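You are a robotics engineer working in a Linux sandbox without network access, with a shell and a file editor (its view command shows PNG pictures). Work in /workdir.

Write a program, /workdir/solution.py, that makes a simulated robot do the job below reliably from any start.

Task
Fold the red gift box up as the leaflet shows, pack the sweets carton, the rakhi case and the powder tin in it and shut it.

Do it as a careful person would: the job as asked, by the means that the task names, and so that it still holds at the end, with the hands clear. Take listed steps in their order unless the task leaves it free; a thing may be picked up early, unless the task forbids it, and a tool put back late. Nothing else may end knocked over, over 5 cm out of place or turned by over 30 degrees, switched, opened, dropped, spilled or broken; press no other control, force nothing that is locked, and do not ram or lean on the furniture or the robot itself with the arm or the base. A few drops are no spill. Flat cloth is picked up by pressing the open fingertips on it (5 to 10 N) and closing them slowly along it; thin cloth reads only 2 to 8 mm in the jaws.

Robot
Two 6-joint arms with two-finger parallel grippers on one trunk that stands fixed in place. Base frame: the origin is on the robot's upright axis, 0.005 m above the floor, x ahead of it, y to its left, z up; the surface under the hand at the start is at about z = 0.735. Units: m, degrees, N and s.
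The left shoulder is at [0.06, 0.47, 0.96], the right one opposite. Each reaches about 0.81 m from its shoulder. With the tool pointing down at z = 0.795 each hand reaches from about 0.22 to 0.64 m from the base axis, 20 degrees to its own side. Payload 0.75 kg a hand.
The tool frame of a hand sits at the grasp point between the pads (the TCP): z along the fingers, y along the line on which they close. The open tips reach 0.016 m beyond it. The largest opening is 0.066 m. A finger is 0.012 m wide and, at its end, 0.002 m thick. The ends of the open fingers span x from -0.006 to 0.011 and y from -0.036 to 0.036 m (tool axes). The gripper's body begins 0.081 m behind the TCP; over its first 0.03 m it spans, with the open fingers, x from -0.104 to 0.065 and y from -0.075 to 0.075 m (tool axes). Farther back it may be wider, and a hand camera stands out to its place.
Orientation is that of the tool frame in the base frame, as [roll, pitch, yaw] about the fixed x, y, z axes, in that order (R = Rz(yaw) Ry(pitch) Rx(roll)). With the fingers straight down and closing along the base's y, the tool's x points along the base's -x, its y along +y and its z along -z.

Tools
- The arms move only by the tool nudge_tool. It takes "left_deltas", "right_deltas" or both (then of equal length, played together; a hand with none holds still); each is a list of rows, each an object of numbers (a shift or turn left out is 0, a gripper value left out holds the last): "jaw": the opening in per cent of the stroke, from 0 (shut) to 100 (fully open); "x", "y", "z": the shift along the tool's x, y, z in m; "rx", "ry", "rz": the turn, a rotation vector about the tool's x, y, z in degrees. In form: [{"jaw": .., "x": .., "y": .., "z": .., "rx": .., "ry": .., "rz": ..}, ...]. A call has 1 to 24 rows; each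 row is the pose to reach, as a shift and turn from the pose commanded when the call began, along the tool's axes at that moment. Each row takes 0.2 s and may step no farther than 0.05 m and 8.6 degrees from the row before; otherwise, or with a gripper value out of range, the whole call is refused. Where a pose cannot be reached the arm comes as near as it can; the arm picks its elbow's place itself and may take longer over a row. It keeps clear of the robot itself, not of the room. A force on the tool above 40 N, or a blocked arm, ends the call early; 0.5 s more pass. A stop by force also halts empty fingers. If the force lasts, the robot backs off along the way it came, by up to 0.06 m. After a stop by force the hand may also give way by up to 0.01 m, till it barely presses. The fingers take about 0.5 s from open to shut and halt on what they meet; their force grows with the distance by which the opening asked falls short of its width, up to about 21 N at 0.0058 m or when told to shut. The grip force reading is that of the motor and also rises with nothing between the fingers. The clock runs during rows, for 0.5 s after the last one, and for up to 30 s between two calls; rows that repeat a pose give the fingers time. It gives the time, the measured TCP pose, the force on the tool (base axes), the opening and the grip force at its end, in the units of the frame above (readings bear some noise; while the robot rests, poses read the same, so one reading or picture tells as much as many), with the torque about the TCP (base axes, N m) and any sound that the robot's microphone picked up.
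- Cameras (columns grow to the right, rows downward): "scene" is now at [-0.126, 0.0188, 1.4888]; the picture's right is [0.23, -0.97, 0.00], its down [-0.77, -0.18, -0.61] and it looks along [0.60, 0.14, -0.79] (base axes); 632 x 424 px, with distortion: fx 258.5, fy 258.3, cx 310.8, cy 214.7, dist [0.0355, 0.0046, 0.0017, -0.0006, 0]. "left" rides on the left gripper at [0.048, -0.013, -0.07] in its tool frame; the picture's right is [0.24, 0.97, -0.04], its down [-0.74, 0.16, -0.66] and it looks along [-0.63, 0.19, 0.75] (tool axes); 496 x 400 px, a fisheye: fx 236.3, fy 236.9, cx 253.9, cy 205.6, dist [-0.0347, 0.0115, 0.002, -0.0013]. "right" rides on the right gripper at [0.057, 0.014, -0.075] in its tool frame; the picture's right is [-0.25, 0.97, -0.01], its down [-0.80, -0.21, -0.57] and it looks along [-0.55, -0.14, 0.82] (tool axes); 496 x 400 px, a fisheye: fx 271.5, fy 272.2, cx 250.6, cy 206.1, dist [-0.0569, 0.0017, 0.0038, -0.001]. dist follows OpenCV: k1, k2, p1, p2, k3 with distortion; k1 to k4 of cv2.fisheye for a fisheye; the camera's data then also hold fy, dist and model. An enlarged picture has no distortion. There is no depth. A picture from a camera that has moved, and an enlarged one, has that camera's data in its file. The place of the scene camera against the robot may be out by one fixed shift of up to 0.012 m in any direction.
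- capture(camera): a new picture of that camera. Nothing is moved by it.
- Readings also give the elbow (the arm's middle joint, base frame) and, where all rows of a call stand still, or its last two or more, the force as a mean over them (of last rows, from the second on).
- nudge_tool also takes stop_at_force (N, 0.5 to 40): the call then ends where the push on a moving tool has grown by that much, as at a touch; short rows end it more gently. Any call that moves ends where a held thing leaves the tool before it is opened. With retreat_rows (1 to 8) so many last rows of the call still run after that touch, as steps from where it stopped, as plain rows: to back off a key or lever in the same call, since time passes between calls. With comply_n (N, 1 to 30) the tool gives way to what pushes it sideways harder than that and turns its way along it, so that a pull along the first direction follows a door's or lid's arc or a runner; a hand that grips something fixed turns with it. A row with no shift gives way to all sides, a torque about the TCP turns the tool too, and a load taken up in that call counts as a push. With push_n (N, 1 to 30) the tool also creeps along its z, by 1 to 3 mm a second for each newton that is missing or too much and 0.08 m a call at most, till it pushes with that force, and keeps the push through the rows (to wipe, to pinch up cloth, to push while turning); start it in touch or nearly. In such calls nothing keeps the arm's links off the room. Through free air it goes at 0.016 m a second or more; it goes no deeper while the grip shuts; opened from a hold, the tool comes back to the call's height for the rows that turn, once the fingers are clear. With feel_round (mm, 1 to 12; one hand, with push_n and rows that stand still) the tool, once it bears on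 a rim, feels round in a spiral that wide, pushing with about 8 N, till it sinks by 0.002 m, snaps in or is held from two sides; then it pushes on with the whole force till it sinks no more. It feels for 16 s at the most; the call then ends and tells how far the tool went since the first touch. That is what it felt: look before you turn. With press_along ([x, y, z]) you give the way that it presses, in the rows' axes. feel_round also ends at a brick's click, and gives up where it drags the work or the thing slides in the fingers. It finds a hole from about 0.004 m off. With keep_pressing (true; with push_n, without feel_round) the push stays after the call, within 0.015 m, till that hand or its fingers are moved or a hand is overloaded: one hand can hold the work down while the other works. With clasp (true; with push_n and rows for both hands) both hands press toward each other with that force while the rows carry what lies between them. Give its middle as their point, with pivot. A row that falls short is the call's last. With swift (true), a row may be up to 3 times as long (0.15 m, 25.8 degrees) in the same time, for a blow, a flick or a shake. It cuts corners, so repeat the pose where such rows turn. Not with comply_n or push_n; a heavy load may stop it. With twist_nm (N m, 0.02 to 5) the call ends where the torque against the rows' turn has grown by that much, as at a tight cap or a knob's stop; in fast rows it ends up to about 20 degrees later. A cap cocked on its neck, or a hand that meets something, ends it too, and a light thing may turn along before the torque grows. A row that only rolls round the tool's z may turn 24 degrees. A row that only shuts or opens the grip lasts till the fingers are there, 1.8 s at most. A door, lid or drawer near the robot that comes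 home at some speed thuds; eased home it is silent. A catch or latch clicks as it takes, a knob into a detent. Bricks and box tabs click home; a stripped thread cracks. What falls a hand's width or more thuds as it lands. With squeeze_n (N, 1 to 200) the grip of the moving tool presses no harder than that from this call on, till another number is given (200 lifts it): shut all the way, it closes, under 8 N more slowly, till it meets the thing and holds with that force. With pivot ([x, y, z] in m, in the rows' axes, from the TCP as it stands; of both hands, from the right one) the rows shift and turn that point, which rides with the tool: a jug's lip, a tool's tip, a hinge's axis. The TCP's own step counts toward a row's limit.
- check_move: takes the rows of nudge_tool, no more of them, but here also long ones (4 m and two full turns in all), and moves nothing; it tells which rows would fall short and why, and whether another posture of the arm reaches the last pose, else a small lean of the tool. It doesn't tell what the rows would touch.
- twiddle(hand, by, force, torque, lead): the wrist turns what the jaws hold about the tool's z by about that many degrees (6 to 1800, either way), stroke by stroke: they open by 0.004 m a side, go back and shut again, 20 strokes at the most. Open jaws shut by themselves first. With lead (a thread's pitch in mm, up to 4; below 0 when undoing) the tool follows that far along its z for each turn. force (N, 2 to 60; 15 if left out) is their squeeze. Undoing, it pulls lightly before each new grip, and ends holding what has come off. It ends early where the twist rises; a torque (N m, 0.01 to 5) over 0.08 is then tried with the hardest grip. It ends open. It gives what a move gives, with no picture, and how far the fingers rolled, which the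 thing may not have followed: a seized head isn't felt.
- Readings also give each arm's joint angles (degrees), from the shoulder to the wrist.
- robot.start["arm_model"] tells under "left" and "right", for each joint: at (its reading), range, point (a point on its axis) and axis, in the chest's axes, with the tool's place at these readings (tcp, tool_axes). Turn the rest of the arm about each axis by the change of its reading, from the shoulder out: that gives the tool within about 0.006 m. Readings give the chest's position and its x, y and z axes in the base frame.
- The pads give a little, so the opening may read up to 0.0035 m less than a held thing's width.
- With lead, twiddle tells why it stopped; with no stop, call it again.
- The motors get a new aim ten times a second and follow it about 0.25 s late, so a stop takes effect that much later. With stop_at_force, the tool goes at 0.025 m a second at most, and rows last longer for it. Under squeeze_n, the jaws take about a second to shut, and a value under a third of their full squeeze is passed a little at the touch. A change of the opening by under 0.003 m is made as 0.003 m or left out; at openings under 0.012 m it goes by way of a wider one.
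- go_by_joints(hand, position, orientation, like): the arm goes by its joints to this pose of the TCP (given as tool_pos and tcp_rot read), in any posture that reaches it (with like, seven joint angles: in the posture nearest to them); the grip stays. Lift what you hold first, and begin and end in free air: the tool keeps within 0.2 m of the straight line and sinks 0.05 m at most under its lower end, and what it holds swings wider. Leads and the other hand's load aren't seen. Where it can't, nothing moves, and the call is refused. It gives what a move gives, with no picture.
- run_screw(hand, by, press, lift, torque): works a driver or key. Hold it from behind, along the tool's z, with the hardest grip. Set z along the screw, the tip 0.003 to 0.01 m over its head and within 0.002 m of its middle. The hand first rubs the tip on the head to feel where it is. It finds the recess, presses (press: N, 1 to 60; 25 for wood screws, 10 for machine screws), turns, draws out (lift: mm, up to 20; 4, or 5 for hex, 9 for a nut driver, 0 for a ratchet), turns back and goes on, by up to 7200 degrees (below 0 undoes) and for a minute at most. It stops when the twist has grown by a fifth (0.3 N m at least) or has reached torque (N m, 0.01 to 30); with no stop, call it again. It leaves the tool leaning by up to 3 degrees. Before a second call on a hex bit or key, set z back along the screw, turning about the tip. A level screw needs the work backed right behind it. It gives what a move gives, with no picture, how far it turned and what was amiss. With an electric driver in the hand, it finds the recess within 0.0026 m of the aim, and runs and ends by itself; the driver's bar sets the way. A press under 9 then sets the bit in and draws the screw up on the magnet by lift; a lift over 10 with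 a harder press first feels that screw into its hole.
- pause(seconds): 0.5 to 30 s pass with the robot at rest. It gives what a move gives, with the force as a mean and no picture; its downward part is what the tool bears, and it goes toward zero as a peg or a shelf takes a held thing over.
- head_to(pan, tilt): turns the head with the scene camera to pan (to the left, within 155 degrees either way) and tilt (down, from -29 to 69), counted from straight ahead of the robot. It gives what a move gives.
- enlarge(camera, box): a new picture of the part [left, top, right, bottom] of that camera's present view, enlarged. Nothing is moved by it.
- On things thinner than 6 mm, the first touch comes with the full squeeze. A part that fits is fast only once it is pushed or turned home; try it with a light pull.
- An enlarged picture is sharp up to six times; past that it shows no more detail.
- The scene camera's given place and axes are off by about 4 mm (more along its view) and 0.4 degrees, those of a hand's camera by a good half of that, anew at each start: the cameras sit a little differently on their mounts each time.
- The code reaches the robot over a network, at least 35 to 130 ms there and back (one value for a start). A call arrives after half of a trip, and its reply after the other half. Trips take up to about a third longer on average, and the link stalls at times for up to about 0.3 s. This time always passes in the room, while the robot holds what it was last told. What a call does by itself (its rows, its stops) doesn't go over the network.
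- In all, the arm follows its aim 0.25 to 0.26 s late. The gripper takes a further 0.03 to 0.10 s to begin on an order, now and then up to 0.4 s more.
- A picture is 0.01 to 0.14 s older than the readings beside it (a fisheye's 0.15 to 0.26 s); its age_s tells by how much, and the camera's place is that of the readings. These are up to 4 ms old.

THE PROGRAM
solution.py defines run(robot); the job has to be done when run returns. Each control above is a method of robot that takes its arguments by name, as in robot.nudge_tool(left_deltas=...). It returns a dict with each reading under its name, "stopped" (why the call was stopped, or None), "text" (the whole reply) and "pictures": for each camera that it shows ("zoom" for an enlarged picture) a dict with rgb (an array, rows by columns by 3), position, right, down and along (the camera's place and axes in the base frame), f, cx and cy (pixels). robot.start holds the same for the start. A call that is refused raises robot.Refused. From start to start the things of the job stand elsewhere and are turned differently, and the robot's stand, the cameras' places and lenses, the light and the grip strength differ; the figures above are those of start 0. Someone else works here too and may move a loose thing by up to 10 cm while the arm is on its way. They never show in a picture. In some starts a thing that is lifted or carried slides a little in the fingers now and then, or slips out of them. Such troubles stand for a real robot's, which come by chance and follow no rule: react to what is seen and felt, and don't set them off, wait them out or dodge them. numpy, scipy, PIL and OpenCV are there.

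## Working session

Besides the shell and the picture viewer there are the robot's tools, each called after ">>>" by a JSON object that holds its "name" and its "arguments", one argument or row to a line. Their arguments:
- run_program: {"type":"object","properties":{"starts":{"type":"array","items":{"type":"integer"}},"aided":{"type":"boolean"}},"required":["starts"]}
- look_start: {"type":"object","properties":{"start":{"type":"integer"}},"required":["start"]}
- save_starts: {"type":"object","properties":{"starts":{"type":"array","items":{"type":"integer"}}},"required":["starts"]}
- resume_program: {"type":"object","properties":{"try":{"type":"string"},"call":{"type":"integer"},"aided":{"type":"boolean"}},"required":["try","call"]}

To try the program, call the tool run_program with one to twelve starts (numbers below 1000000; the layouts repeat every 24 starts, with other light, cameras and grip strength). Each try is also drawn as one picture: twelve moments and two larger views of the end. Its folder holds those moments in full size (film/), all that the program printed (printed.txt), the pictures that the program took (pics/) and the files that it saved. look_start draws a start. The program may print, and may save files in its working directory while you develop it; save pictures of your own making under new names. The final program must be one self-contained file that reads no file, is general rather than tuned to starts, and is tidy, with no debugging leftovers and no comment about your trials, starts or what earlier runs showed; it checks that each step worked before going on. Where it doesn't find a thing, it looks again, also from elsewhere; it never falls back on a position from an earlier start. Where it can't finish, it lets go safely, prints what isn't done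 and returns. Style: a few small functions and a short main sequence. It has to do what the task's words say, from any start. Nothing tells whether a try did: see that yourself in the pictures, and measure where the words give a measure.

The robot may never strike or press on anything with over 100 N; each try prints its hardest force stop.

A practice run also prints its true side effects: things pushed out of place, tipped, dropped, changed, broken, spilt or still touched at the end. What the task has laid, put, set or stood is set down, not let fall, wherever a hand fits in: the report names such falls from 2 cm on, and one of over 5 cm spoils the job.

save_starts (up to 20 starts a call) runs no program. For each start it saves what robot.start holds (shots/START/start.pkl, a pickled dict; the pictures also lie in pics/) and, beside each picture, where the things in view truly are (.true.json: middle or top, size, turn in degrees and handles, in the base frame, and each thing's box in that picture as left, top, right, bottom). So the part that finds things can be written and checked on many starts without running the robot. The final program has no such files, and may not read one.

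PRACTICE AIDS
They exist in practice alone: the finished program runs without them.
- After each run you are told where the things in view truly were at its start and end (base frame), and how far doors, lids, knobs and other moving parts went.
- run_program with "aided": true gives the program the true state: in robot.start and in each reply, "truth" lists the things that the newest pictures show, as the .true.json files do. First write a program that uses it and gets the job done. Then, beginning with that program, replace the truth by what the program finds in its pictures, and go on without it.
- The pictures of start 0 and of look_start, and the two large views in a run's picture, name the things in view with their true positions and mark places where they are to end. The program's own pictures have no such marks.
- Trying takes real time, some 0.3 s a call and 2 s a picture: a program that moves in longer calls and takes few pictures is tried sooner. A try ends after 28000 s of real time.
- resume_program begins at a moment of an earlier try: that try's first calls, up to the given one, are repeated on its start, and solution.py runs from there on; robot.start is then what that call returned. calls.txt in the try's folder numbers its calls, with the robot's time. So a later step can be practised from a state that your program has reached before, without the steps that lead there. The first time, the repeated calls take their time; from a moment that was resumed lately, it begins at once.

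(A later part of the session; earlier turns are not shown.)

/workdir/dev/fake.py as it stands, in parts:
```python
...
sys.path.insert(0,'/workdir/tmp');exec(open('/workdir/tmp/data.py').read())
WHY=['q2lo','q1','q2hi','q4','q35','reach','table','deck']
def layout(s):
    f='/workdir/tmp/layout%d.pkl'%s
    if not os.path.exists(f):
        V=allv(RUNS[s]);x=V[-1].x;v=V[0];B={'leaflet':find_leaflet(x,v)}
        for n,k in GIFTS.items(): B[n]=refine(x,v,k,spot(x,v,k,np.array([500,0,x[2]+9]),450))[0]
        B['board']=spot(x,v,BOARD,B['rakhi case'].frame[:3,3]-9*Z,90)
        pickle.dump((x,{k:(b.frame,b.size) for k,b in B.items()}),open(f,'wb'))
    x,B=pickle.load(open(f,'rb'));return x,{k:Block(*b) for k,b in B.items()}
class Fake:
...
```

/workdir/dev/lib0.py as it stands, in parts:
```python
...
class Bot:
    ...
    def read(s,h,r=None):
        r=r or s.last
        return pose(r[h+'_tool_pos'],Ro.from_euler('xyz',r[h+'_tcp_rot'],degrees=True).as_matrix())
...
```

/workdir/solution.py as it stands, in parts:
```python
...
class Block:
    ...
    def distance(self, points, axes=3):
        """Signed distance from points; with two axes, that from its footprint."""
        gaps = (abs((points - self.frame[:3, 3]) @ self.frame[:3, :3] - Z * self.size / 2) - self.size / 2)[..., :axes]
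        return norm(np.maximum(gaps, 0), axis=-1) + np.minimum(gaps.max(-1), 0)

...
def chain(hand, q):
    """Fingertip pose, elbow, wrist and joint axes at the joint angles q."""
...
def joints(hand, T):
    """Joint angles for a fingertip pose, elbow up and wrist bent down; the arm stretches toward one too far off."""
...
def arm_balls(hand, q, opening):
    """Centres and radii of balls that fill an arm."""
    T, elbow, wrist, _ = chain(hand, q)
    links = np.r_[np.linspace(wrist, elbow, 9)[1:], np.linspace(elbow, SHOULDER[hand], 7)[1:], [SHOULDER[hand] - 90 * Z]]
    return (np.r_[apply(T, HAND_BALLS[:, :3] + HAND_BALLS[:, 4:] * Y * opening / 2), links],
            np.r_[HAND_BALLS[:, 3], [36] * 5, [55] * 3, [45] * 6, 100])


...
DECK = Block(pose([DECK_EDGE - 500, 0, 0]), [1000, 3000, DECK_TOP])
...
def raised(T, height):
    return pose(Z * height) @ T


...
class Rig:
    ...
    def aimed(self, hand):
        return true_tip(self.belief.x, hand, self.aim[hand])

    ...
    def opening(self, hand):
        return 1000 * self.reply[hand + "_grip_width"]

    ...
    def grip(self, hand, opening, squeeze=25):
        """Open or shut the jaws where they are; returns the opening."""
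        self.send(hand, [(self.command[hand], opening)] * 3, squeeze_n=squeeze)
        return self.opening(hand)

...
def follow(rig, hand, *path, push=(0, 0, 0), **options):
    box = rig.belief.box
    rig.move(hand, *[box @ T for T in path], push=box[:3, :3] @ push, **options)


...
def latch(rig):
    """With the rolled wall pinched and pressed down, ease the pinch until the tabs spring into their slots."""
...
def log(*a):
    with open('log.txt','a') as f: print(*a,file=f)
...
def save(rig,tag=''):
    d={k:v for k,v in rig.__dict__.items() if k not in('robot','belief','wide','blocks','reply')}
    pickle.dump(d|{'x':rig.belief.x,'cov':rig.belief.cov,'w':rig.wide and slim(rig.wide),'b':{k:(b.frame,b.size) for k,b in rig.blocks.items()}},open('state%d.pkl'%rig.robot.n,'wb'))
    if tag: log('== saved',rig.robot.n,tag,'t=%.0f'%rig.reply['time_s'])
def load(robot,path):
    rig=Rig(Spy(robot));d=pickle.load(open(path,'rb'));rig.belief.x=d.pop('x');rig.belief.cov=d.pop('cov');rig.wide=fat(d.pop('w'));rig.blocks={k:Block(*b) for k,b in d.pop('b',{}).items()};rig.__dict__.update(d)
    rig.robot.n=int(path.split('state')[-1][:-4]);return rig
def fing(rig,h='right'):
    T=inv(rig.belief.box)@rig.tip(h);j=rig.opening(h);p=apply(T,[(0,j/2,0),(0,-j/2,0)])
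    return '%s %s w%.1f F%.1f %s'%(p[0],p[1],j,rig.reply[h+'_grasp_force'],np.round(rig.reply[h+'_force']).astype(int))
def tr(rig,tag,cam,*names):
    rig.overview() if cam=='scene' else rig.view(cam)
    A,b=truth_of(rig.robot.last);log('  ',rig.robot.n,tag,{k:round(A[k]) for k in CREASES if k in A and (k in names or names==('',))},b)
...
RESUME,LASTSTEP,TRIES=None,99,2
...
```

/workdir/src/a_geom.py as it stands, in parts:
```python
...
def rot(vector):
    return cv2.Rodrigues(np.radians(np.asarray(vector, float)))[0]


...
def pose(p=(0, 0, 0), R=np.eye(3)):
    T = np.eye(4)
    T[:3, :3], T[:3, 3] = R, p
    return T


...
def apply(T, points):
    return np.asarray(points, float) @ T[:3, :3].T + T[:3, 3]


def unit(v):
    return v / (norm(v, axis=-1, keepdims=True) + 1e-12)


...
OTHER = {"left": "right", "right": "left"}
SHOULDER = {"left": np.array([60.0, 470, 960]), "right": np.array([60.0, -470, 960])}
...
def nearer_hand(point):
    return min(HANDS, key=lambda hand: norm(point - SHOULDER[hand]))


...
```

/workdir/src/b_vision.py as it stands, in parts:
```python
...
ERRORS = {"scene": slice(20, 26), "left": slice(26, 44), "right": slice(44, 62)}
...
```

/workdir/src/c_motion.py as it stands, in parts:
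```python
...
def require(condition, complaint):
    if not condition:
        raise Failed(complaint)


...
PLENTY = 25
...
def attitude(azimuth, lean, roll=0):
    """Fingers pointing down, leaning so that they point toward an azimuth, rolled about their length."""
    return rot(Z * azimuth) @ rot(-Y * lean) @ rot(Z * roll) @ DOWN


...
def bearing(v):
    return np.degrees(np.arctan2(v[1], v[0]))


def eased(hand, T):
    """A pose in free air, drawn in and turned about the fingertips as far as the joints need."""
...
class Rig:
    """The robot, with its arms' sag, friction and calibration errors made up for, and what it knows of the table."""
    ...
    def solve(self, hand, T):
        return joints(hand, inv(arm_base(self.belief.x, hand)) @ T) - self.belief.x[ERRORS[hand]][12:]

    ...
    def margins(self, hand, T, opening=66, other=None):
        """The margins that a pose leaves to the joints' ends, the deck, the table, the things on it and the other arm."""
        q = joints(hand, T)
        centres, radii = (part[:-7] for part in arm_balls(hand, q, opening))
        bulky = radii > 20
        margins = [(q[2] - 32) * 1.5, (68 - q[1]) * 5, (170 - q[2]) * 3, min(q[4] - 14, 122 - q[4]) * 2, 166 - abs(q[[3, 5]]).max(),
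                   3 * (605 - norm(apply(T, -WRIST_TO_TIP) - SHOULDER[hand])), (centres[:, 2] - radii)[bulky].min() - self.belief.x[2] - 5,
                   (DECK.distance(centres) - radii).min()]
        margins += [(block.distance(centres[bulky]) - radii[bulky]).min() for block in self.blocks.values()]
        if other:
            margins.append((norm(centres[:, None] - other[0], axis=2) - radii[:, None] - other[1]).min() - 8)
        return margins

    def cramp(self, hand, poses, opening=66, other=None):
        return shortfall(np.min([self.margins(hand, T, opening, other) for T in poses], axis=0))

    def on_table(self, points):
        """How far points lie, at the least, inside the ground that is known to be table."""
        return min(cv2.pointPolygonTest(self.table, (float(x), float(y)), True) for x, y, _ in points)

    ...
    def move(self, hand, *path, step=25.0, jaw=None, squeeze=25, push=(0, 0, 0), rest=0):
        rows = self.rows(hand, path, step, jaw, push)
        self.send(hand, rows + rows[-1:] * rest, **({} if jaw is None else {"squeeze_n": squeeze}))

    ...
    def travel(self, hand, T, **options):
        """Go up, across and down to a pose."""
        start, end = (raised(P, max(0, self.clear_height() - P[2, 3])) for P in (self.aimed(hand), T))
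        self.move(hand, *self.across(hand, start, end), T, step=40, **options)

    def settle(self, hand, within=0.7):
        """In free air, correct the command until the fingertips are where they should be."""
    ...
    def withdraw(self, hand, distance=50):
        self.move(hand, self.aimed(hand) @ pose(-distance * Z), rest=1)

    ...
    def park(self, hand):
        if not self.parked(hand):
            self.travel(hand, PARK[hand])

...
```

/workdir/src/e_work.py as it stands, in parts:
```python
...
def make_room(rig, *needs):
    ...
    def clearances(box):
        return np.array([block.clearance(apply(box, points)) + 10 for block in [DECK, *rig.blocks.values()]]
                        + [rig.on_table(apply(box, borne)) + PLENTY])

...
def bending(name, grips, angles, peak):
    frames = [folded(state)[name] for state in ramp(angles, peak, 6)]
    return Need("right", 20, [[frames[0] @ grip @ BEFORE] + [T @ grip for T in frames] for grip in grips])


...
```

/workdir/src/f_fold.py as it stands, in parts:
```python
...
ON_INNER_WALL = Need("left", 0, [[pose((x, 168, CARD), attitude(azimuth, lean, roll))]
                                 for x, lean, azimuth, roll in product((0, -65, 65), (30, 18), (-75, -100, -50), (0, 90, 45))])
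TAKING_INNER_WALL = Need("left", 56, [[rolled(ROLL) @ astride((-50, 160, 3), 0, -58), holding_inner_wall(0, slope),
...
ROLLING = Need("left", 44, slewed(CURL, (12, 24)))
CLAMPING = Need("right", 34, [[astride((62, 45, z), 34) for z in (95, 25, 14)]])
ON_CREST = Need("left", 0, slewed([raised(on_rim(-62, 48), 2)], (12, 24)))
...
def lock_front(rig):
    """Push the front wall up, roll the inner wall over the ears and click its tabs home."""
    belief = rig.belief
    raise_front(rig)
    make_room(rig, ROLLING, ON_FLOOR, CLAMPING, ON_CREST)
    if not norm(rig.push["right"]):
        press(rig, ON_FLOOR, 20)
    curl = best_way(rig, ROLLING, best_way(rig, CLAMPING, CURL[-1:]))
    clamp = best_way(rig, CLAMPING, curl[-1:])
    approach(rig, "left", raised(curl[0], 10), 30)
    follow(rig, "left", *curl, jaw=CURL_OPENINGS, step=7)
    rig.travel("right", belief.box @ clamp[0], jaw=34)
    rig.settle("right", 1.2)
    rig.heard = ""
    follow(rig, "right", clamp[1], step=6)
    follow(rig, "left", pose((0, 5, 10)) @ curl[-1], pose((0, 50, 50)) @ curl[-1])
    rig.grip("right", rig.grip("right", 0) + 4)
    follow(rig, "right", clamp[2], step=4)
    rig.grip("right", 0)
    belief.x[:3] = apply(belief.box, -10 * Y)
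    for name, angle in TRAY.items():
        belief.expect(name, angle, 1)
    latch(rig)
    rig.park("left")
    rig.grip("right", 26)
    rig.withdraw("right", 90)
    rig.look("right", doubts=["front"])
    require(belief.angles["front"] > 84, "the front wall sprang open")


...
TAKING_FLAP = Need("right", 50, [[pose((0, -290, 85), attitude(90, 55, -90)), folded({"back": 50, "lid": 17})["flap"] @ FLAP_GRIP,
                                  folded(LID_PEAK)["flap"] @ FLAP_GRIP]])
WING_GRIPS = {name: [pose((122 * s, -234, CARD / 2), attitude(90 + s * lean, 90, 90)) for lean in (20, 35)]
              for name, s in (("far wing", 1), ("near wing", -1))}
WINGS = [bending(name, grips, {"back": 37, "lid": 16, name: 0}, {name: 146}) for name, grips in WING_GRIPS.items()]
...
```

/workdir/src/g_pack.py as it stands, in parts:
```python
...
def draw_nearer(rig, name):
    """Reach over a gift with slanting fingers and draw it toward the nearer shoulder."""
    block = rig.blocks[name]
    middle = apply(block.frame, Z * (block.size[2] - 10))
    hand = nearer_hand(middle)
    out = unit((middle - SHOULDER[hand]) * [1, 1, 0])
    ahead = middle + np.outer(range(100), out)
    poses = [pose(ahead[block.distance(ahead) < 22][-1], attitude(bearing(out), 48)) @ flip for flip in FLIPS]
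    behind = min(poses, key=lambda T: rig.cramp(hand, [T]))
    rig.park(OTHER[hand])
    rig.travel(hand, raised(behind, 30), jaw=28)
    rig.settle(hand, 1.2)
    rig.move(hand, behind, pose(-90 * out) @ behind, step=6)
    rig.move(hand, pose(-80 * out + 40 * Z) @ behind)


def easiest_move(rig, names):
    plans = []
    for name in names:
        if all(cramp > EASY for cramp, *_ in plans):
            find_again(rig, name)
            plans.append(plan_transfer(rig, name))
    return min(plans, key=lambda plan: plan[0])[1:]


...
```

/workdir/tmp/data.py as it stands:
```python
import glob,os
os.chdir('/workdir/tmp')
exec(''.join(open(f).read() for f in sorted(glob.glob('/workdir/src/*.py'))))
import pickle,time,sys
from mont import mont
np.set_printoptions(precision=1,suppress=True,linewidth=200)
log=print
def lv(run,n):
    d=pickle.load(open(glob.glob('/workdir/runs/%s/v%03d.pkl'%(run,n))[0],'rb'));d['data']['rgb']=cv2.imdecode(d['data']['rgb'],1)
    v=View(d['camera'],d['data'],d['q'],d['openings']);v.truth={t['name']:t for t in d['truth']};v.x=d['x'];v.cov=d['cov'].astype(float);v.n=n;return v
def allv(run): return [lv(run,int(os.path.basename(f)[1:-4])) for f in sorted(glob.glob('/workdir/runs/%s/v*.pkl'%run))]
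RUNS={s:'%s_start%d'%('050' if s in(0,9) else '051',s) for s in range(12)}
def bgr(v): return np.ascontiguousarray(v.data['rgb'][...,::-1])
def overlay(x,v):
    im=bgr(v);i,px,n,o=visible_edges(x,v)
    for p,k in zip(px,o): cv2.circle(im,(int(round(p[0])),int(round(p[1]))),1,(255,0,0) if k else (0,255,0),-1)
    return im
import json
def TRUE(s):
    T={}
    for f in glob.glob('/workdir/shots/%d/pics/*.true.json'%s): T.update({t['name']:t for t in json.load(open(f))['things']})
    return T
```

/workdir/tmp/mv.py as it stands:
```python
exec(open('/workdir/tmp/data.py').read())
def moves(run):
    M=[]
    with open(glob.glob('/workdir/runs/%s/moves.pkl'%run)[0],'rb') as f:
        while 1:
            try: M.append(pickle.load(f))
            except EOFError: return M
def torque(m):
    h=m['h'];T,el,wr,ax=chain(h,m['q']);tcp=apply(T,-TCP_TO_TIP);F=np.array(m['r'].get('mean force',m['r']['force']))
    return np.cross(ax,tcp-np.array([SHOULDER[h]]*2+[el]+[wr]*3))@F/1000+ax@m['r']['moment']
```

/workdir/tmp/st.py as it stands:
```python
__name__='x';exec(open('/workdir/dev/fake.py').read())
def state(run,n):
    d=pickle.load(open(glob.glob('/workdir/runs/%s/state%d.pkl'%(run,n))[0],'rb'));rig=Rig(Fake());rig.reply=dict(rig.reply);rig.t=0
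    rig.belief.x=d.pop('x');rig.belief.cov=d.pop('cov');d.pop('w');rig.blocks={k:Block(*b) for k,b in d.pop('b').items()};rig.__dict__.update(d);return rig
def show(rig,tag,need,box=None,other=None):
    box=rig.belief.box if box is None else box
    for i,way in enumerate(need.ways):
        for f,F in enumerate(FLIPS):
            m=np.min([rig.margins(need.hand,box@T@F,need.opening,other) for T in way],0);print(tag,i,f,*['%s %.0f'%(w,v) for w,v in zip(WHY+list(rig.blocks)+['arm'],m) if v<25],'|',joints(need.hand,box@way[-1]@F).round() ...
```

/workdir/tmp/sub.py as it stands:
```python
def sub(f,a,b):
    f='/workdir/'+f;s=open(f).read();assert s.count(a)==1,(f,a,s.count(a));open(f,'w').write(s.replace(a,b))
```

```bash
cd /workdir
cat > tmp/t1.py <<'E'
exec(open('/workdir/tmp/st.py').read());exec(open('/workdir/tmp/mv.py').read().split('\n',1)[1])
for run,ns in (('071_start6',(403,406,424,427)),('071_start9',(229,))):
  for m in moves(run):
    if m['n'] in ns:
        for tag,q in (('aim',m['aim']),('cmd',joints('right',m['cmd'])),('q',m['q'])):
            T,el,wr,_=chain('right',q);c,r=arm_balls('right',q,32);d=DECK.distance(c[:-7])-r[:-7]
            print(m['n'],tag,q.round(),'tip',T[:3,3].round(),'wrist',wr.round(),'x',T[:3,0].round(1),'deck',d.min().round(),d.argmin(),c[d.argmin()].round())
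E
python3 tmp/t1.py
./rs 071_start9 334 4; cat >> solution.py <<'E'
def run(robot):
    rig=load(robot,'/workdir/runs/%s/state%d.pkl'%RESUME[:2])
    def L(t): log(t,fing(rig));tr(rig,'','right','front','rim','inner','far front ear')
    T=inv(rig.belief.box)@rig.aimed('right');L('start')
    rig.grip('right',22);L('open')
    follow(rig,'right',raised(T,-10),step=4);L('down')
    rig.grip('right',0);L('shut')
    save(rig,'x')
    if rig.opening('right')<9 and 'click' not in rig.heard: latch(rig)
E
```

```text
403 aim [-62. -13. 151.  34.  77. -83.] tip [ 206. -500.  889.] wrist [ 149. -640. 1043.] x [-1.   0.1 -0.3] deck 48.0 11 [ 204. -515.  879.]
403 cmd [-63. -13. 151.  34.  77. -83.] tip [ 207. -502.  890.] wrist [ 149. -642. 1043.] x [-0.9  0.1 -0.3] deck 49.0 11 [ 205. -516.  880.]
403 q [-63. -12. 150.  34.  77. -83.] tip [ 206. -503.  890.] wrist [ 149. -643. 1044.] x [-1.   0.1 -0.3] deck 49.0 11 [ 203. -518.  880.]
406 aim [-53.  -8. 157.  42.  64. -86.] tip [ 219. -468.  853.] wrist [ 162. -607. 1008.] x [-1.   0.1 -0.3] deck 24.0 15 [ 205. -507.  859.]
406 cmd [-53.  -8. 157.  42.  65. -86.] tip [ 220. -469.  854.] wrist [ 162. -608. 1008.] x [-0.9  0.1 -0.3] deck 25.0 15 [ 206. -508.  859.]
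406 q [-56.  -9. 156.  40.  67. -85.] tip [ 218. -476.  862.] wrist [ 160. -615. 1016.] x [-1.   0.1 -0.3] deck 30.0 15 [ 203. -515.  867.]
427 aim [-56.   5. 155.  44.  65. -94.] tip [ 221. -466.  838.] wrist [ 167. -626.  973.] x [-1.   0.1 -0.3] deck 6.0 17 [ 194. -530.  849.]
427 cmd [-55.   5. 155.  45.  65. -94.] tip [ 220. -464.  838.] wrist [ 166. -624.  972.] x [-1.   0.1 -0.3] deck 5.0 17 [ 194. -528.  849.]
427 q [-61.   1. 152.  39.  72. -90.] tip [ 213. -486.  857.] wrist [ 159. -646.  991.] x [-1.   0.1 -0.3] deck 20.0 15 [ 199. -526.  857.]
229 aim [ 38.  13. 133.  -4.  35.  85.] tip [ 291. -294.  776.] wrist [ 290. -288.  991.] x [-0.7  0.7 -0. ] deck 51.0 46 [ 253. -256.  869.]
229 cmd [ 38.  12. 133.  -3.  34.  85.] tip [ 294. -291.  781.] wrist [ 289. -289.  997.] x [-0.7  0.7 -0. ] deck 56.0 46 [ 255. -255.  874.]
229 q [ 55.  16. 127.  -9.  35. -26.] tip [ 263. -213.  777.] wrist [ 243. -207.  991.] x [-0. -1.  0.] deck 20.0 42 [ 195. -210.  879.]
```

>>> {"name": "resume_program", "arguments": {
  "try": "071_start9",
  "call": 334,
  "aided": true
}}

```text
start 9: the program ran to its end; ended at 598 s after 18 calls; force stops 0; side effects: gift roll is still touched; picture: runs/072_start9/film.png
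truly, at the start (base frame, m): red gift box middle [0.404, -0.358, 0.746], turned 167.0 degrees; sweets carton middle [0.528, 0.078, 0.764], turned 127.0 degrees; red gift box inside top [0.404, -0.359, 0.747], turned 167.0 degrees; rakhi case middle [0.475, 0.009, 0.763], turned -14.0 degrees; powder tin middle [0.44, -0.053, 0.764], turned -19.0 degrees; small project board middle [0.48, 0.007, 0.75], turned -25.0 degrees; red gift box back wall middle [0.382, -0.456, 0.746], turned to -0.0 degrees (shut 90.0, open 0.0); red gift box left side middle [0.518, -0.383, 0.746], turned to -0.0 degrees (shut 90.0, open 0.0); red gift box left back ear middle [0.496, -0.481, 0.746], turned to 0.0 degrees (shut 90.0, open 0.0); red gift box front wall middle [0.426, -0.259, 0.746], turned to -0.0 degrees (shut 90.0, open 0.0); red gift box right side middle [0.289, -0.332, 0.746], turned to -0.0 degrees (shut 90.0, open 0.0); red gift box lid middle [0.361, -0.551, 0.746], turned to 0.0 degrees (shut 90.0, open 0.0); red gift box right back ear middle [0.268, -0.43, 0.746], turned to 0.0 degrees (shut 90.0, open 0.0); red gift box left front ear middle [0.54, -0.284, 0.746], turned to -0.0 degrees (shut 90.0, open 0.0); red gift box wall top middle [0.432, -0.232, 0.746], turned to -0.0 degrees (shut 90.0, open 0.0); red gift box left lid wing middle [0.465, -0.578, 0.746], turned to 0.0 degrees (shut 90.0, open 0.0)
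truly, at the end (base frame, m): red gift box middle [0.37, -0.267, 0.747], turned 170.0 degrees; sweets carton middle [0.528, 0.078, 0.764], turned 127.0 degrees; red gift box inside top [0.369, -0.268, 0.748], turned 170.0 degrees; rakhi case middle [0.475, 0.009, 0.763], turned -14.0 degrees; powder tin middle [0.44, -0.053, 0.764], turned -19.0 degrees; red gift box right front ear middle [0.321, -0.184, 0.772], turned to 89.6 degrees (shut 90.0, open 0.0); red gift box wall top middle [0.382, -0.194, 0.797], turned to 97.5 degrees (shut 90.0, open 0.0); red gift box inner wall middle [0.382, -0.197, 0.772], turned to 82.9 degrees (shut 90.0, open 0.0); red gift box front wall middle [0.383, -0.193, 0.772], turned to 89.5 degrees (shut 90.0, open 0.0); red gift box left side middle [0.459, -0.282, 0.773], turned to 89.9 degrees (shut 90.0, open 0.0); red gift box right side middle [0.28, -0.25, 0.773], turned to 89.9 degrees (shut 90.0, open 0.0); red gift box left back ear middle [0.442, -0.381, 0.774], turned to -0.8 degrees (shut 90.0, open 0.0); red gift box right back ear middle [0.262, -0.349, 0.774], turned to -0.5 degrees (shut 90.0, open 0.0); red gift box back wall middle [0.352, -0.366, 0.748], turned to -1.3 degrees (shut 90.0, open 0.0); small project board middle [0.48, 0.007, 0.75], turned -25.0 degrees; red gift box left lid wing middle [0.441, -0.484, 0.747], turned to 1.3 degrees (shut 90.0, open 0.0)
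truly, parts that move: red gift box back wall turns from 90 (shut) to 0 (open) degrees: -0 at the start, -1.3 to 1.7 on the way, -1.3 at the end; red gift box left side turns from 90 (shut) to 0 (open) degrees: -0 at the start, -0 to 144.2 on the way, 89.9 at the end; red gift box left back ear turns from 90 (shut) to 0 (open) degrees: 0 at the start, -13.2 to 0.2 on the way, -0.8 at the end; red gift box front wall turns from 90 (shut) to 0 (open) degrees: -0 at the start, -0.9 to 92.3 on the way, 89.5 at the end; red gift box right side turns from 90 (shut) to 0 (open) degrees: -0 at the start, -0 to 144.3 on the way, 89.9 at the end; red gift box lid turns from 90 (shut) to 0 (open) degrees: 0 at the start, 0 to 4 on the way, -0 at the end; red gift box right back ear turns from 90 (shut) to 0 (open) degrees: 0 at the start, -13.5 to 0 on the way, -0.5 at the end; red gift box left front ear turns from 90 (shut) to 0 (open) degrees: -0 at the start, -13.2 to 143 on the way, 89.6 at the end
```

```bash
cd /workdir && ./ll 072 | head -20
```

```text
start [63.4 75.9 17.6] [63.3 61.1 17.6] w14.8 F19.6 [-1 0 9]
 335 {front 89, rim 92, inner 74, ffe 90} (372, -262, 746, -10, 0)
open [62.3 77.9 12.8] [62.3 57.4 12.8] w20.5 F0.6 [2 2 4]
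 337 {front 89, rim 92, inner 70, ffe 90} (372, -261, 746, -10, 0)
down [61.3 77.9 3.9] [61.3 57.4 4. ] w20.5 F0.7 [-5 -3 5]
 339 {front 89, rim 94, inner 70, ffe 90} (371, -260, 746, -10, 0)
 grip run r 0 [61.4 70.5 3.5] [61.4 65.2 3.5] w5.3 F26.9 [1 1 4]
shut [61.4 70.5 3.5] [61.4 65.2 3.5] w5.3 F26.9 [1 1 4]
 341 {front 90, rim 74, inner 107, ffe 90} (370, -267, 746, -10, 0)
== saved 341 x t=588
 look 344 0.77 [ 369.2 -266.1 -9.8] (370, -267, 746, -10, 0) front 89/90.0 rim 90/73.8 inner 90/106.6 fs 90/89.0 ffe 90/89.6 ns 89/89.0 nfe 90/89.6
 !! 351 heard click, click
 grip latch r 7 [63.9 76.3 3.2] [63.9 69.5 3.2] w6.8 F0.1 [1 2 3]
 352 {front 90, rim 98, inner 83} (370, -267, 747, -10, 1)
```

```bash
cd /workdir
python3 - <<'E'
exec(open('tmp/sub.py').read())
sub('src/f_fold.py','for z in (95, 25, 14)]])','for z in (95, 25, 14, 4)]])')
sub('src/f_fold.py','''    rig.grip("right", rig.grip("right", 0) + 4)
    follow(rig, "right", clamp[2], step=4)
    rig.grip("right", 0)
''','''    for lower in clamp[2:]:
        if rig.grip("right", 0) > 7:
            rig.grip("right", rig.opening("right") + 5)
            follow(rig, "right", lower, step=4)
    require(rig.grip("right", 0) < 9, "the inner wall doesn't go down")
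''')
sub('src/c_motion.py','''                   (DECK.distance(centres) - radii).min()]''','''                   (DECK.distance(centres) - radii).min(), (norm(centres - foot, axis=1) - radii).min() - foot_radius + 5]''')
sub('src/c_motion.py','''        centres, radii = (part[:-7] for part in arm_balls(hand, q, opening))
''','''        (centres, foot), (radii, foot_radius) = ((part[:-7], part[-1]) for part in arm_balls(hand, q, opening))
''')
sub('src/c_motion.py',"""joints' ends, the deck, the table, the things on it and the other arm.""","""joints' ends, the table, the deck, the arm's foot, the things and the other arm.""")
sub('dev/fake.py',"'table','deck']","'table','deck','foot']")
E
cat > tmp/t1.py <<'E'
exec(open('/workdir/tmp/st.py').read())
import re
S=lambda run:sorted(int(re.findall(r'state(\d+)',f)[0]) for f in glob.glob('/workdir/runs/%s/state*'%run))
rig=state('071_start6',346)
for p in (384,-212,-10),(400,-190,-10),(380,-170,-20),(420,-260,-10),(306,-275,9):
    box=pose([*p[:2],rig.belief.x[2]],rot(Z*p[2]));print(p)
    show(rig,' flap',TAKING_FLAP,box);show(rig,' fw',WINGS[0],box);show(rig,' nw',WINGS[1],box)
E
python3 tmp/t1.py | sed 's/  */ /g' | awk '!/q35 -/'
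```

```text
(384, -212, -10)
 flap 0 0 | [ 47. 33. 68. -16. 104. 57.]
 fw 0 0 q35 3 | [ 1. 1. 133. 43. 31. 16.]
 fw 0 1 q35 2 | [ 2. 0. 134. 43. 30. -164.]
 fw 1 1 q4 -5 leaflet -2 | [ 13. -3. 140. 10. 12. -123.]
 nw 0 0 q2hi -11 q4 21 q35 21 foot -33 | [ 2. 2. 132. 31. 63. -47.]
 nw 0 1 q2hi -8 q4 22 foot -9 | [ 1. 1. 133. 31. 63. 133.]
 nw 1 1 q2hi -35 q4 -8 q35 6 deck 21 foot -41 | [ 6. 9. 123. 22. 74. 142.]
(400, -190, -10)
 flap 0 0 | [ 47. 40. 57. -17. 109. 56.]
 fw 0 1 q35 8 leaflet 17 | [ 6. 3. 130. 41. 29. -158.]
 fw 1 1 q4 -4 leaflet -18 | [ 17. -0. 136. -0. 12. -110.]
 nw 0 0 q2hi -2 q4 9 q35 8 foot -11 | [ 6. 4. 129. 33. 62. -43.]
 nw 0 1 q2hi 0 q4 11 foot 8 | [ 5. 4. 130. 33. 62. 136.]
 nw 1 0 q2hi -25 q4 15 q35 9 foot -27 | [ 10. 13. 118. 24. 74. -35.]
 nw 1 1 q2hi -23 q4 11 q35 2 foot -27 | [ 10. 12. 119. 23. 74. 145.]
(380, -170, -20)
 flap 0 0 q4 17 deck 20 | [ 48. 43. 52. -12. 113. 66.]
 flap 0 1 q4 18 q35 7 foot -12 | [ 49. 42. 53. -11. 113. -113.]
 fw 0 0 q4 10 q35 0 | [ 14. -6. 141. 34. 19. 44.]
 fw 0 1 q4 9 | [ 16. -6. 142. 32. 18. -134.]
 fw 1 1 q4 7 | [ 29. -6. 143. -43. 18. -49.]
 nw 0 0 q2hi -5 q4 12 deck 14 foot -19 | [ 14. -5. 140. 39. 52. -32.]
 nw 1 0 q2hi 5 deck 12 foot -20 | [ 16. 5. 129. 31. 66. -26.]
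(420, -260, -10)
 flap 0 0 | [ 40. 32. 71. -19. 101. 51.]
 fw 0 0 q35 2 | [ -8. 7. 125. 42. 37. 10.]
 fw 1 1 q2lo -6 q1 18 q4 -7 q35 13 reach 17 leaflet 1 | [ 1. 1. 134. 31. 16. -153.]
 nw 0 1 q2hi 16 foot 7 | [ -8. 7. 125. 27. 68. 128.]
 nw 1 0 q2hi -19 q4 -3 foot -57 | [ -1. 15. 114. 18. 79. -43.]
 nw 1 1 q2hi -16 q4 -2 foot -24 | [ -2. 14. 115. 18. 79. 137.]
(306, -275, 9)
 flap 0 0 | [ 53. 11. 104. -21. 87. 50.]
 flap 0 1 q35 16 | [ 54. 10. 105. -21. 87. -130.]
 fw 0 0 q35 15 | [-11. 3. 131. 42. 47. -10.]
 fw 1 0 q4 0 q35 10 | [ -6. -5. 141. 50. 28. -14.]
 fw 1 1 q2lo 24 q4 -1 q35 0 leaflet -13 | [ -6. -6. 142. 51. 27. 166.]
 nw 0 0 q35 2 deck 24 foot -20 | [-11. 3. 130. 18. 73. -68.]
 nw 0 1 deck 24 foot -12 | [-11. 3. 131. 18. 73. 111.]
 nw 1 0 q2hi 2 deck 18 foot -57 | [ -2. 9. 124. 8. 79. -58.]
 nw 1 1 q2hi 4 deck 18 foot -38 | [ -2. 8. 124. 8. 79. 121.]
```

```bash
cd /workdir && python3 - <<'E'
exec(open('tmp/sub.py').read())
sub('src/f_fold.py','for lean in (20, 35)]','for lean in (20, 10)]')
sub('src/e_work.py','''[T @ grip for T in frames] for grip in grips])''','''[T @ grip for T in frames] for grip in grips], 500)''')
sub('dev/fake.py','LIM=0','LIM=5')
E
time ./dry "1 4 6 10" "8 9 5 7"
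```

```text
1 [362 -76 -30] bring_in_left>[381 -194 -12] raise_back>[404 -181 -12] (s4) rton:l12[260 -20] (s1) rton:r0 (r2) case:l0[320 -20] (r0) case:r0 (p4) tin:l0[320 -20] (p2) tin:r0 t=785 cpu=23
 l BOX lock_front/park/travel 3
4 [358 -169 4] raise_sides>[400 -169 5] bring_in_left>[371 -193 4] lock_front>[384 -196 -11] raise_back>[316 -282 13] (s3) rton:l12[280 -100] (s0) rton:r0 (r3) case:l0[260 -40] (r0) case:r0 (p10) tin:l0[320 -20] (p8) tin:r12 tuck>[327 -282 -7] t=865 cpu=24
 r q4 calibrate/travel 2; r q2lo bend/crease/withdraw 5; l BOX lock_front/park/travel 3; l BOX turn_ears/park/travel 0; l BOX crease_lid/park/travel 1
6 [383 -213 -42] bring_in_left>[392 -216 -10] raise_back>[328 -271 13] (s2714) (r3) case:l12[280 -20] (s2714) (r0) case:r0 (s2738) (p7) tin:l0[280 -40] (s2738) (p5) tin:r12 (s2738) DRAW (s28) rton:l25[280 -40] (s24) rton:r12 tuck>[338 -272 -7] t=830 cpu=21
 r q4 calibrate/travel -9; l BOX lock_front/park/travel 3; l BOX turn_ears/park/travel 0; l q4 press/approach/travel 5; l BOX crease_lid/park/travel 1; l q4 draw_nearer/draw_nearer/travel 2; l q4 pack/draw_nearer/draw_nearer -26; l q4 find_again/park/travel -18; r BOX move_gift/move_gift/carry 2; r BOX move_gift/move_gift/grip 3
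10 [421 -151 -11] bring_in_left>[383 -197 -13] raise_back>[405 -186 -13] (s2) rton:l0[300 0] (s0) rton:r0 (r2) case:l0[300 -20] (r0) case:r0 (p6) tin:l0[300 -20] (p3) tin:r12 t=782 cpu=14
 l BOX lock_front/park/travel 3; l BOX turn_ears/park/travel 0
8 [392 -196 -14] raise_back>[353 -275 7] (s3) rton:l12[340 -80] (s0) rton:r0 (r3) case:l12[320 -60] (r0) case:r0 (p5) tin:r12 tuck>[358 -273 0] t=770 cpu=14
 r q4 calibrate/travel 1; l BOX lock_front/park/travel 2; r q35 bend/approach/travel 4; l BOX crease_lid/park/travel 1
9 [403 -357 -12] raise_sides>[419 -334 -24] bring_in_left>[356 -324 5] lock_front>[372 -256 -10] turn_ears>[373 -254 -8] raise_back>[368 -276 5] (s4217) (r2) case:r25 (s87) (p3) tin:r12 (s20) rton:l12[440 0] (s17) rton:r12 tuck>[371 -270 0] t=829 cpu=27
 r q4 calibrate/travel -7; r arm bend/approach/travel 2; r arm turn_ears/bend/crease -21; l q4 slide/park/travel 4; l BOX lock_front/park/travel 1; l BOX turn_ears/park/travel 0; r q35 bend/approach/travel 2; l BOX crease_lid/park/travel 1; r BOX move_gift/move_gift/carry 3; r BOX move_gift/move_gift/grip 3
5 [457 -98 20] raise_sides>[438 -139 21] raise_sides>[422 -156 6] bring_in_left>[434 -217 30] lock_front>[461 -180 28] turn_ears>[442 -201 20] raise_back>[457 -226 -14] (s2) rton:l0[320 -20] (s0) rton:r0 (r2) case:l0[320 -20] (r0) case:r0 (p5) tin:l0[320 0] (p2) tin:r12 t=881 cpu=30
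 r deck slide/slide/withdraw 3; l q35 press/approach/travel 2; l q35 turn_ears/press 5; r q1 turn_ears/bend/crease -4; r q1 bend/crease/grip -4; r q1 bend/crease/withdraw -34; r q2lo bend/approach/travel -10; r arm turn_ears/bend/crease -6; l q35 turn_ears/park/travel 2; l q4 lock_front/raise_front/take_inner_wall -14; r q2lo bend/crease/withdraw -9; l BOX turn_ears/park/travel 1; l BOX crease_lid/park/travel 0; r BOX move_gift/move_gift/grip 5
7 [367 -302 15] raise_sides>[376 -256 -11] bring_in_left>[365 -255 0] lock_front>[374 -253 -10] turn_ears>[363 -244 -4] raise_back>[323 -277 13] (s4) rton:r25[320 -100] (s0) rton:r0 (r1) case:r25 (p8) tin:r40[400 -20] (p1) tin:r0 tuck>[330 -278 -7] t=854 cpu=22
 r q4 calibrate/travel -8; r deck raise_sides/rock_side -6; r arm turn_ears/bend/crease -5; l BOX lock_front/park/travel 1; l BOX turn_ears/park/travel 0; l BOX crease_lid/park/travel 1
real	1m33.498s
user	2m53.850s
sys	0m0.962s
```

```bash
cd /workdir && python3 - <<'E'
exec(open('tmp/sub.py').read())
sub('src/e_work.py','+ [rig.on_table(apply(box, borne)) + PLENTY])','+ [rig.on_table(apply(box, borne)) + PLENTY + 15])')
sub('src/f_fold.py','(0, -65, 65), (30, 18), (-75','(0, -65, 65), (30, 18, 40), (-75')
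sub('src/g_pack.py','''    rig.move(hand, behind, pose(-90 * out) @ behind, step=6)
    rig.move(hand, pose(-80 * out + 40 * Z) @ behind)''','''    rig.move(hand, behind, *[eased(hand, pose(-way * out) @ behind) for way in (30, 60, 90)], step=6)
    rig.move(hand, eased(hand, pose(-80 * out + 40 * Z) @ behind))''')
sub('dev/fake.py','LIM=5','LIM=0')
E
time ./dry "5 6" "9 3"; ./rs - 99 3
```

```text
5 [457 -98 20] raise_sides>[438 -139 21] raise_sides>[411 -145 8] bring_in_left>[419 -224 23] lock_front>[443 -219 -4] turn_ears>[439 -220 -2] raise_back>[438 -217 -18] (s2) rton:l0[320 -20] (s0) rton:r0 (r2) case:l0[320 -20] (r0) case:r0 (p5) tin:l0[320 0] (p2) tin:r12 t=875 cpu=23
 r q2lo bend/crease/withdraw -30; r q2lo bend/approach/travel -10; r arm turn_ears/bend/crease -7; l q4 lock_front/raise_front/take_inner_wall -9; l BOX crease_lid/park/travel 0
6 [383 -213 -42] bring_in_left>[392 -216 -10] raise_back>[328 -271 13] (s2714) (r3) case:l12[280 -20] (s2714) (r0) case:r0 (s2738) (p7) tin:l0[280 -40] (s2738) (p5) tin:r12 (s2738) DRAW (s28) rton:l25[280 -40] (s24) rton:r12 tuck>[338 -272 -7] t=831 cpu=21
 r q4 calibrate/travel -9; l q4 pack/draw_nearer/draw_nearer -22
9 [403 -357 -12] raise_sides>[419 -334 -24] bring_in_left>[344 -321 0] lock_front>[371 -253 -10] turn_ears>[367 -257 -8] raise_back>[360 -262 13] (s4217) (r2) case:r25 (s91) (p3) tin:r12 (s20) rton:l12[440 0] (s17) rton:r12 tuck>[356 -261 3] t=827 cpu=28
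 r q4 calibrate/travel -7; r arm turn_ears/bend/crease -1
3 [375 -228 13] raise_sides>[377 -205 0] lock_front>[386 -208 -10] raise_back>[408 -194 -14] (s2) rton:l0[300 -40] (s0) rton:r0 (r2) case:l0[300 -40] (r0) case:r0 (p6) tin:l12[280 -40] (p3) tin:r12 t=812 cpu=16
 l BOX turn_ears/park/travel 0
real	0m44.160s
user	1m26.711s
sys	0m0.799s
```

```bash
cd /workdir && python3 - <<'E'
exec(open('tmp/sub.py').read())
sub('src/c_motion.py','self.move(hand, self.aimed(hand) @ pose(-distance * Z), rest=1)','self.move(hand, eased(hand, self.aimed(hand) @ pose(-distance * Z)), rest=1)')
E
cat > tmp/t1.py <<'E'
exec(open('/workdir/tmp/st.py').read())
x,B=layout(6);block=B['sweets carton'];middle=apply(block.frame,Z*10);hand=nearer_hand(middle);out=unit((middle-SHOULDER[hand])*[1,1,0]);ahead=middle+np.outer(range(100),out);p=ahead[block.distance(ahead)<22][-1]
print(hand,norm((p-SHOULDER[hand])[:2]),x[ERRORS['left']][12:])
rig=Rig(Fake());rig.belief.x=x
for lean in 48,44,40,36:
  for d in 0,30,90: T=pose(p-d*out,attitude(bearing(out),lean));print(lean,d,rig.solve(hand,T),rig.solve(hand,eased(hand,T)))
E
python3 tmp/t1.py
```

```text
left 714.7348055286375 [ 0.2 -0.  -0.3 -1.3  0.8  1.8]
48 0 [-37.3  62.5  57.1   2.3  11.9  -2.7] [-37.3  63.4  53.5   2.   17.7  -2.4]
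48 30 [-37.4  56.5  70.    3.5   5.   -3.9] [-37.4  58.9  59.2   1.9  23.3  -2.3]
48 90 [ -37.4   47.5   90.   178.7    4.3 -179.1] [ -35.3   49.3   95.1 -164.2   22.3  163.9]
44 0 [-37.3  63.7  52.2   2.   19.5  -2.3] [-37.3  63.7  52.2   2.   19.5  -2.3]
44 30 [-37.4  57.1  66.2   2.3  12.2  -2.7] [-37.4  57.8  63.2   2.1  17.3  -2.4]
44 90 [-37.4  47.4  87.2   9.3   0.9  -9.7] [-37.4  50.1  73.6   1.9  25.9  -2.3]
40 0 [-37.3  65.7  46.1   1.8  27.7  -2.1] [-37.3  65.7  46.1   1.8  27.7  -2.1]
40 30 [-37.4  58.1  61.7   2.   19.6  -2.3] [-37.4  58.1  61.7   2.   19.6  -2.3]
40 90 [-37.4  47.7  83.9   2.9   7.8  -3.3] [-37.4  49.2  76.9   2.   20.6  -2.4]
36 0 [-37.3  68.8  37.9   1.7  36.8  -2. ] [-37.3  68.4  38.6   1.7  36.5  -2. ]
36 30 [-37.4  59.8  56.4   1.8  27.3  -2.2] [-37.4  59.8  56.4   1.8  27.3  -2.2]
36 90 [-37.4  48.4  80.2   2.2  14.9  -2.6] [-37.4  48.4  80.1   2.2  15.2  -2.6]
```

```bash
cd /workdir && python3 - <<'E'
s=open('src/g_pack.py').read()
a=s.index('    poses = [pose(ahead[');b=s.index('def easiest_move')
s=s[:a]+'''    behind = ahead[block.distance(ahead) < 22][-1]
    path = [min((pose(behind - way * out, attitude(bearing(out), lean)) for lean in range(0, 56, 4)), key=lambda T: rig.cramp(hand, [T]))
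            for way in (0, 45, 90)]
    rig.park(OTHER[hand])
    rig.travel(hand, raised(path[0], 30), jaw=28)
    rig.settle(hand, 1.2)
    rig.move(hand, *path, step=6)
    rig.move(hand, pose(10 * out + 40 * Z) @ path[-1])


'''+s[b:]
open('src/g_pack.py','w').write(s)
E
./dry 5 6; ./rs - 99 3
```

```text
5 [457 -98 20] raise_sides>[438 -139 21] raise_sides>[411 -145 8] bring_in_left>[419 -224 23] lock_front>[443 -219 -4] turn_ears>[439 -220 -2] raise_back>[438 -217 -18] (s2) rton:l0[320 -20] (s0) rton:r0 (r2) case:l0[320 -20] (r0) case:r0 (p5) tin:l0[320 0] (p2) tin:r12 t=875 cpu=24
 r arm turn_ears/bend/crease -7; l q4 lock_front/raise_front/take_inner_wall -9; l BOX crease_lid/park/travel 0
6 [383 -213 -42] bring_in_left>[392 -216 -10] raise_back>[328 -271 13] (s2714) (r3) case:l12[280 -20] (s2714) (r0) case:r0 (s2738) (p7) tin:l0[280 -40] (s2738) (p5) tin:r12 (s2738) DRAW (s28) rton:l25[280 -40] (s24) rton:r12 tuck>[338 -272 -7] t=826 cpu=21
 r q4 calibrate/travel -9
```

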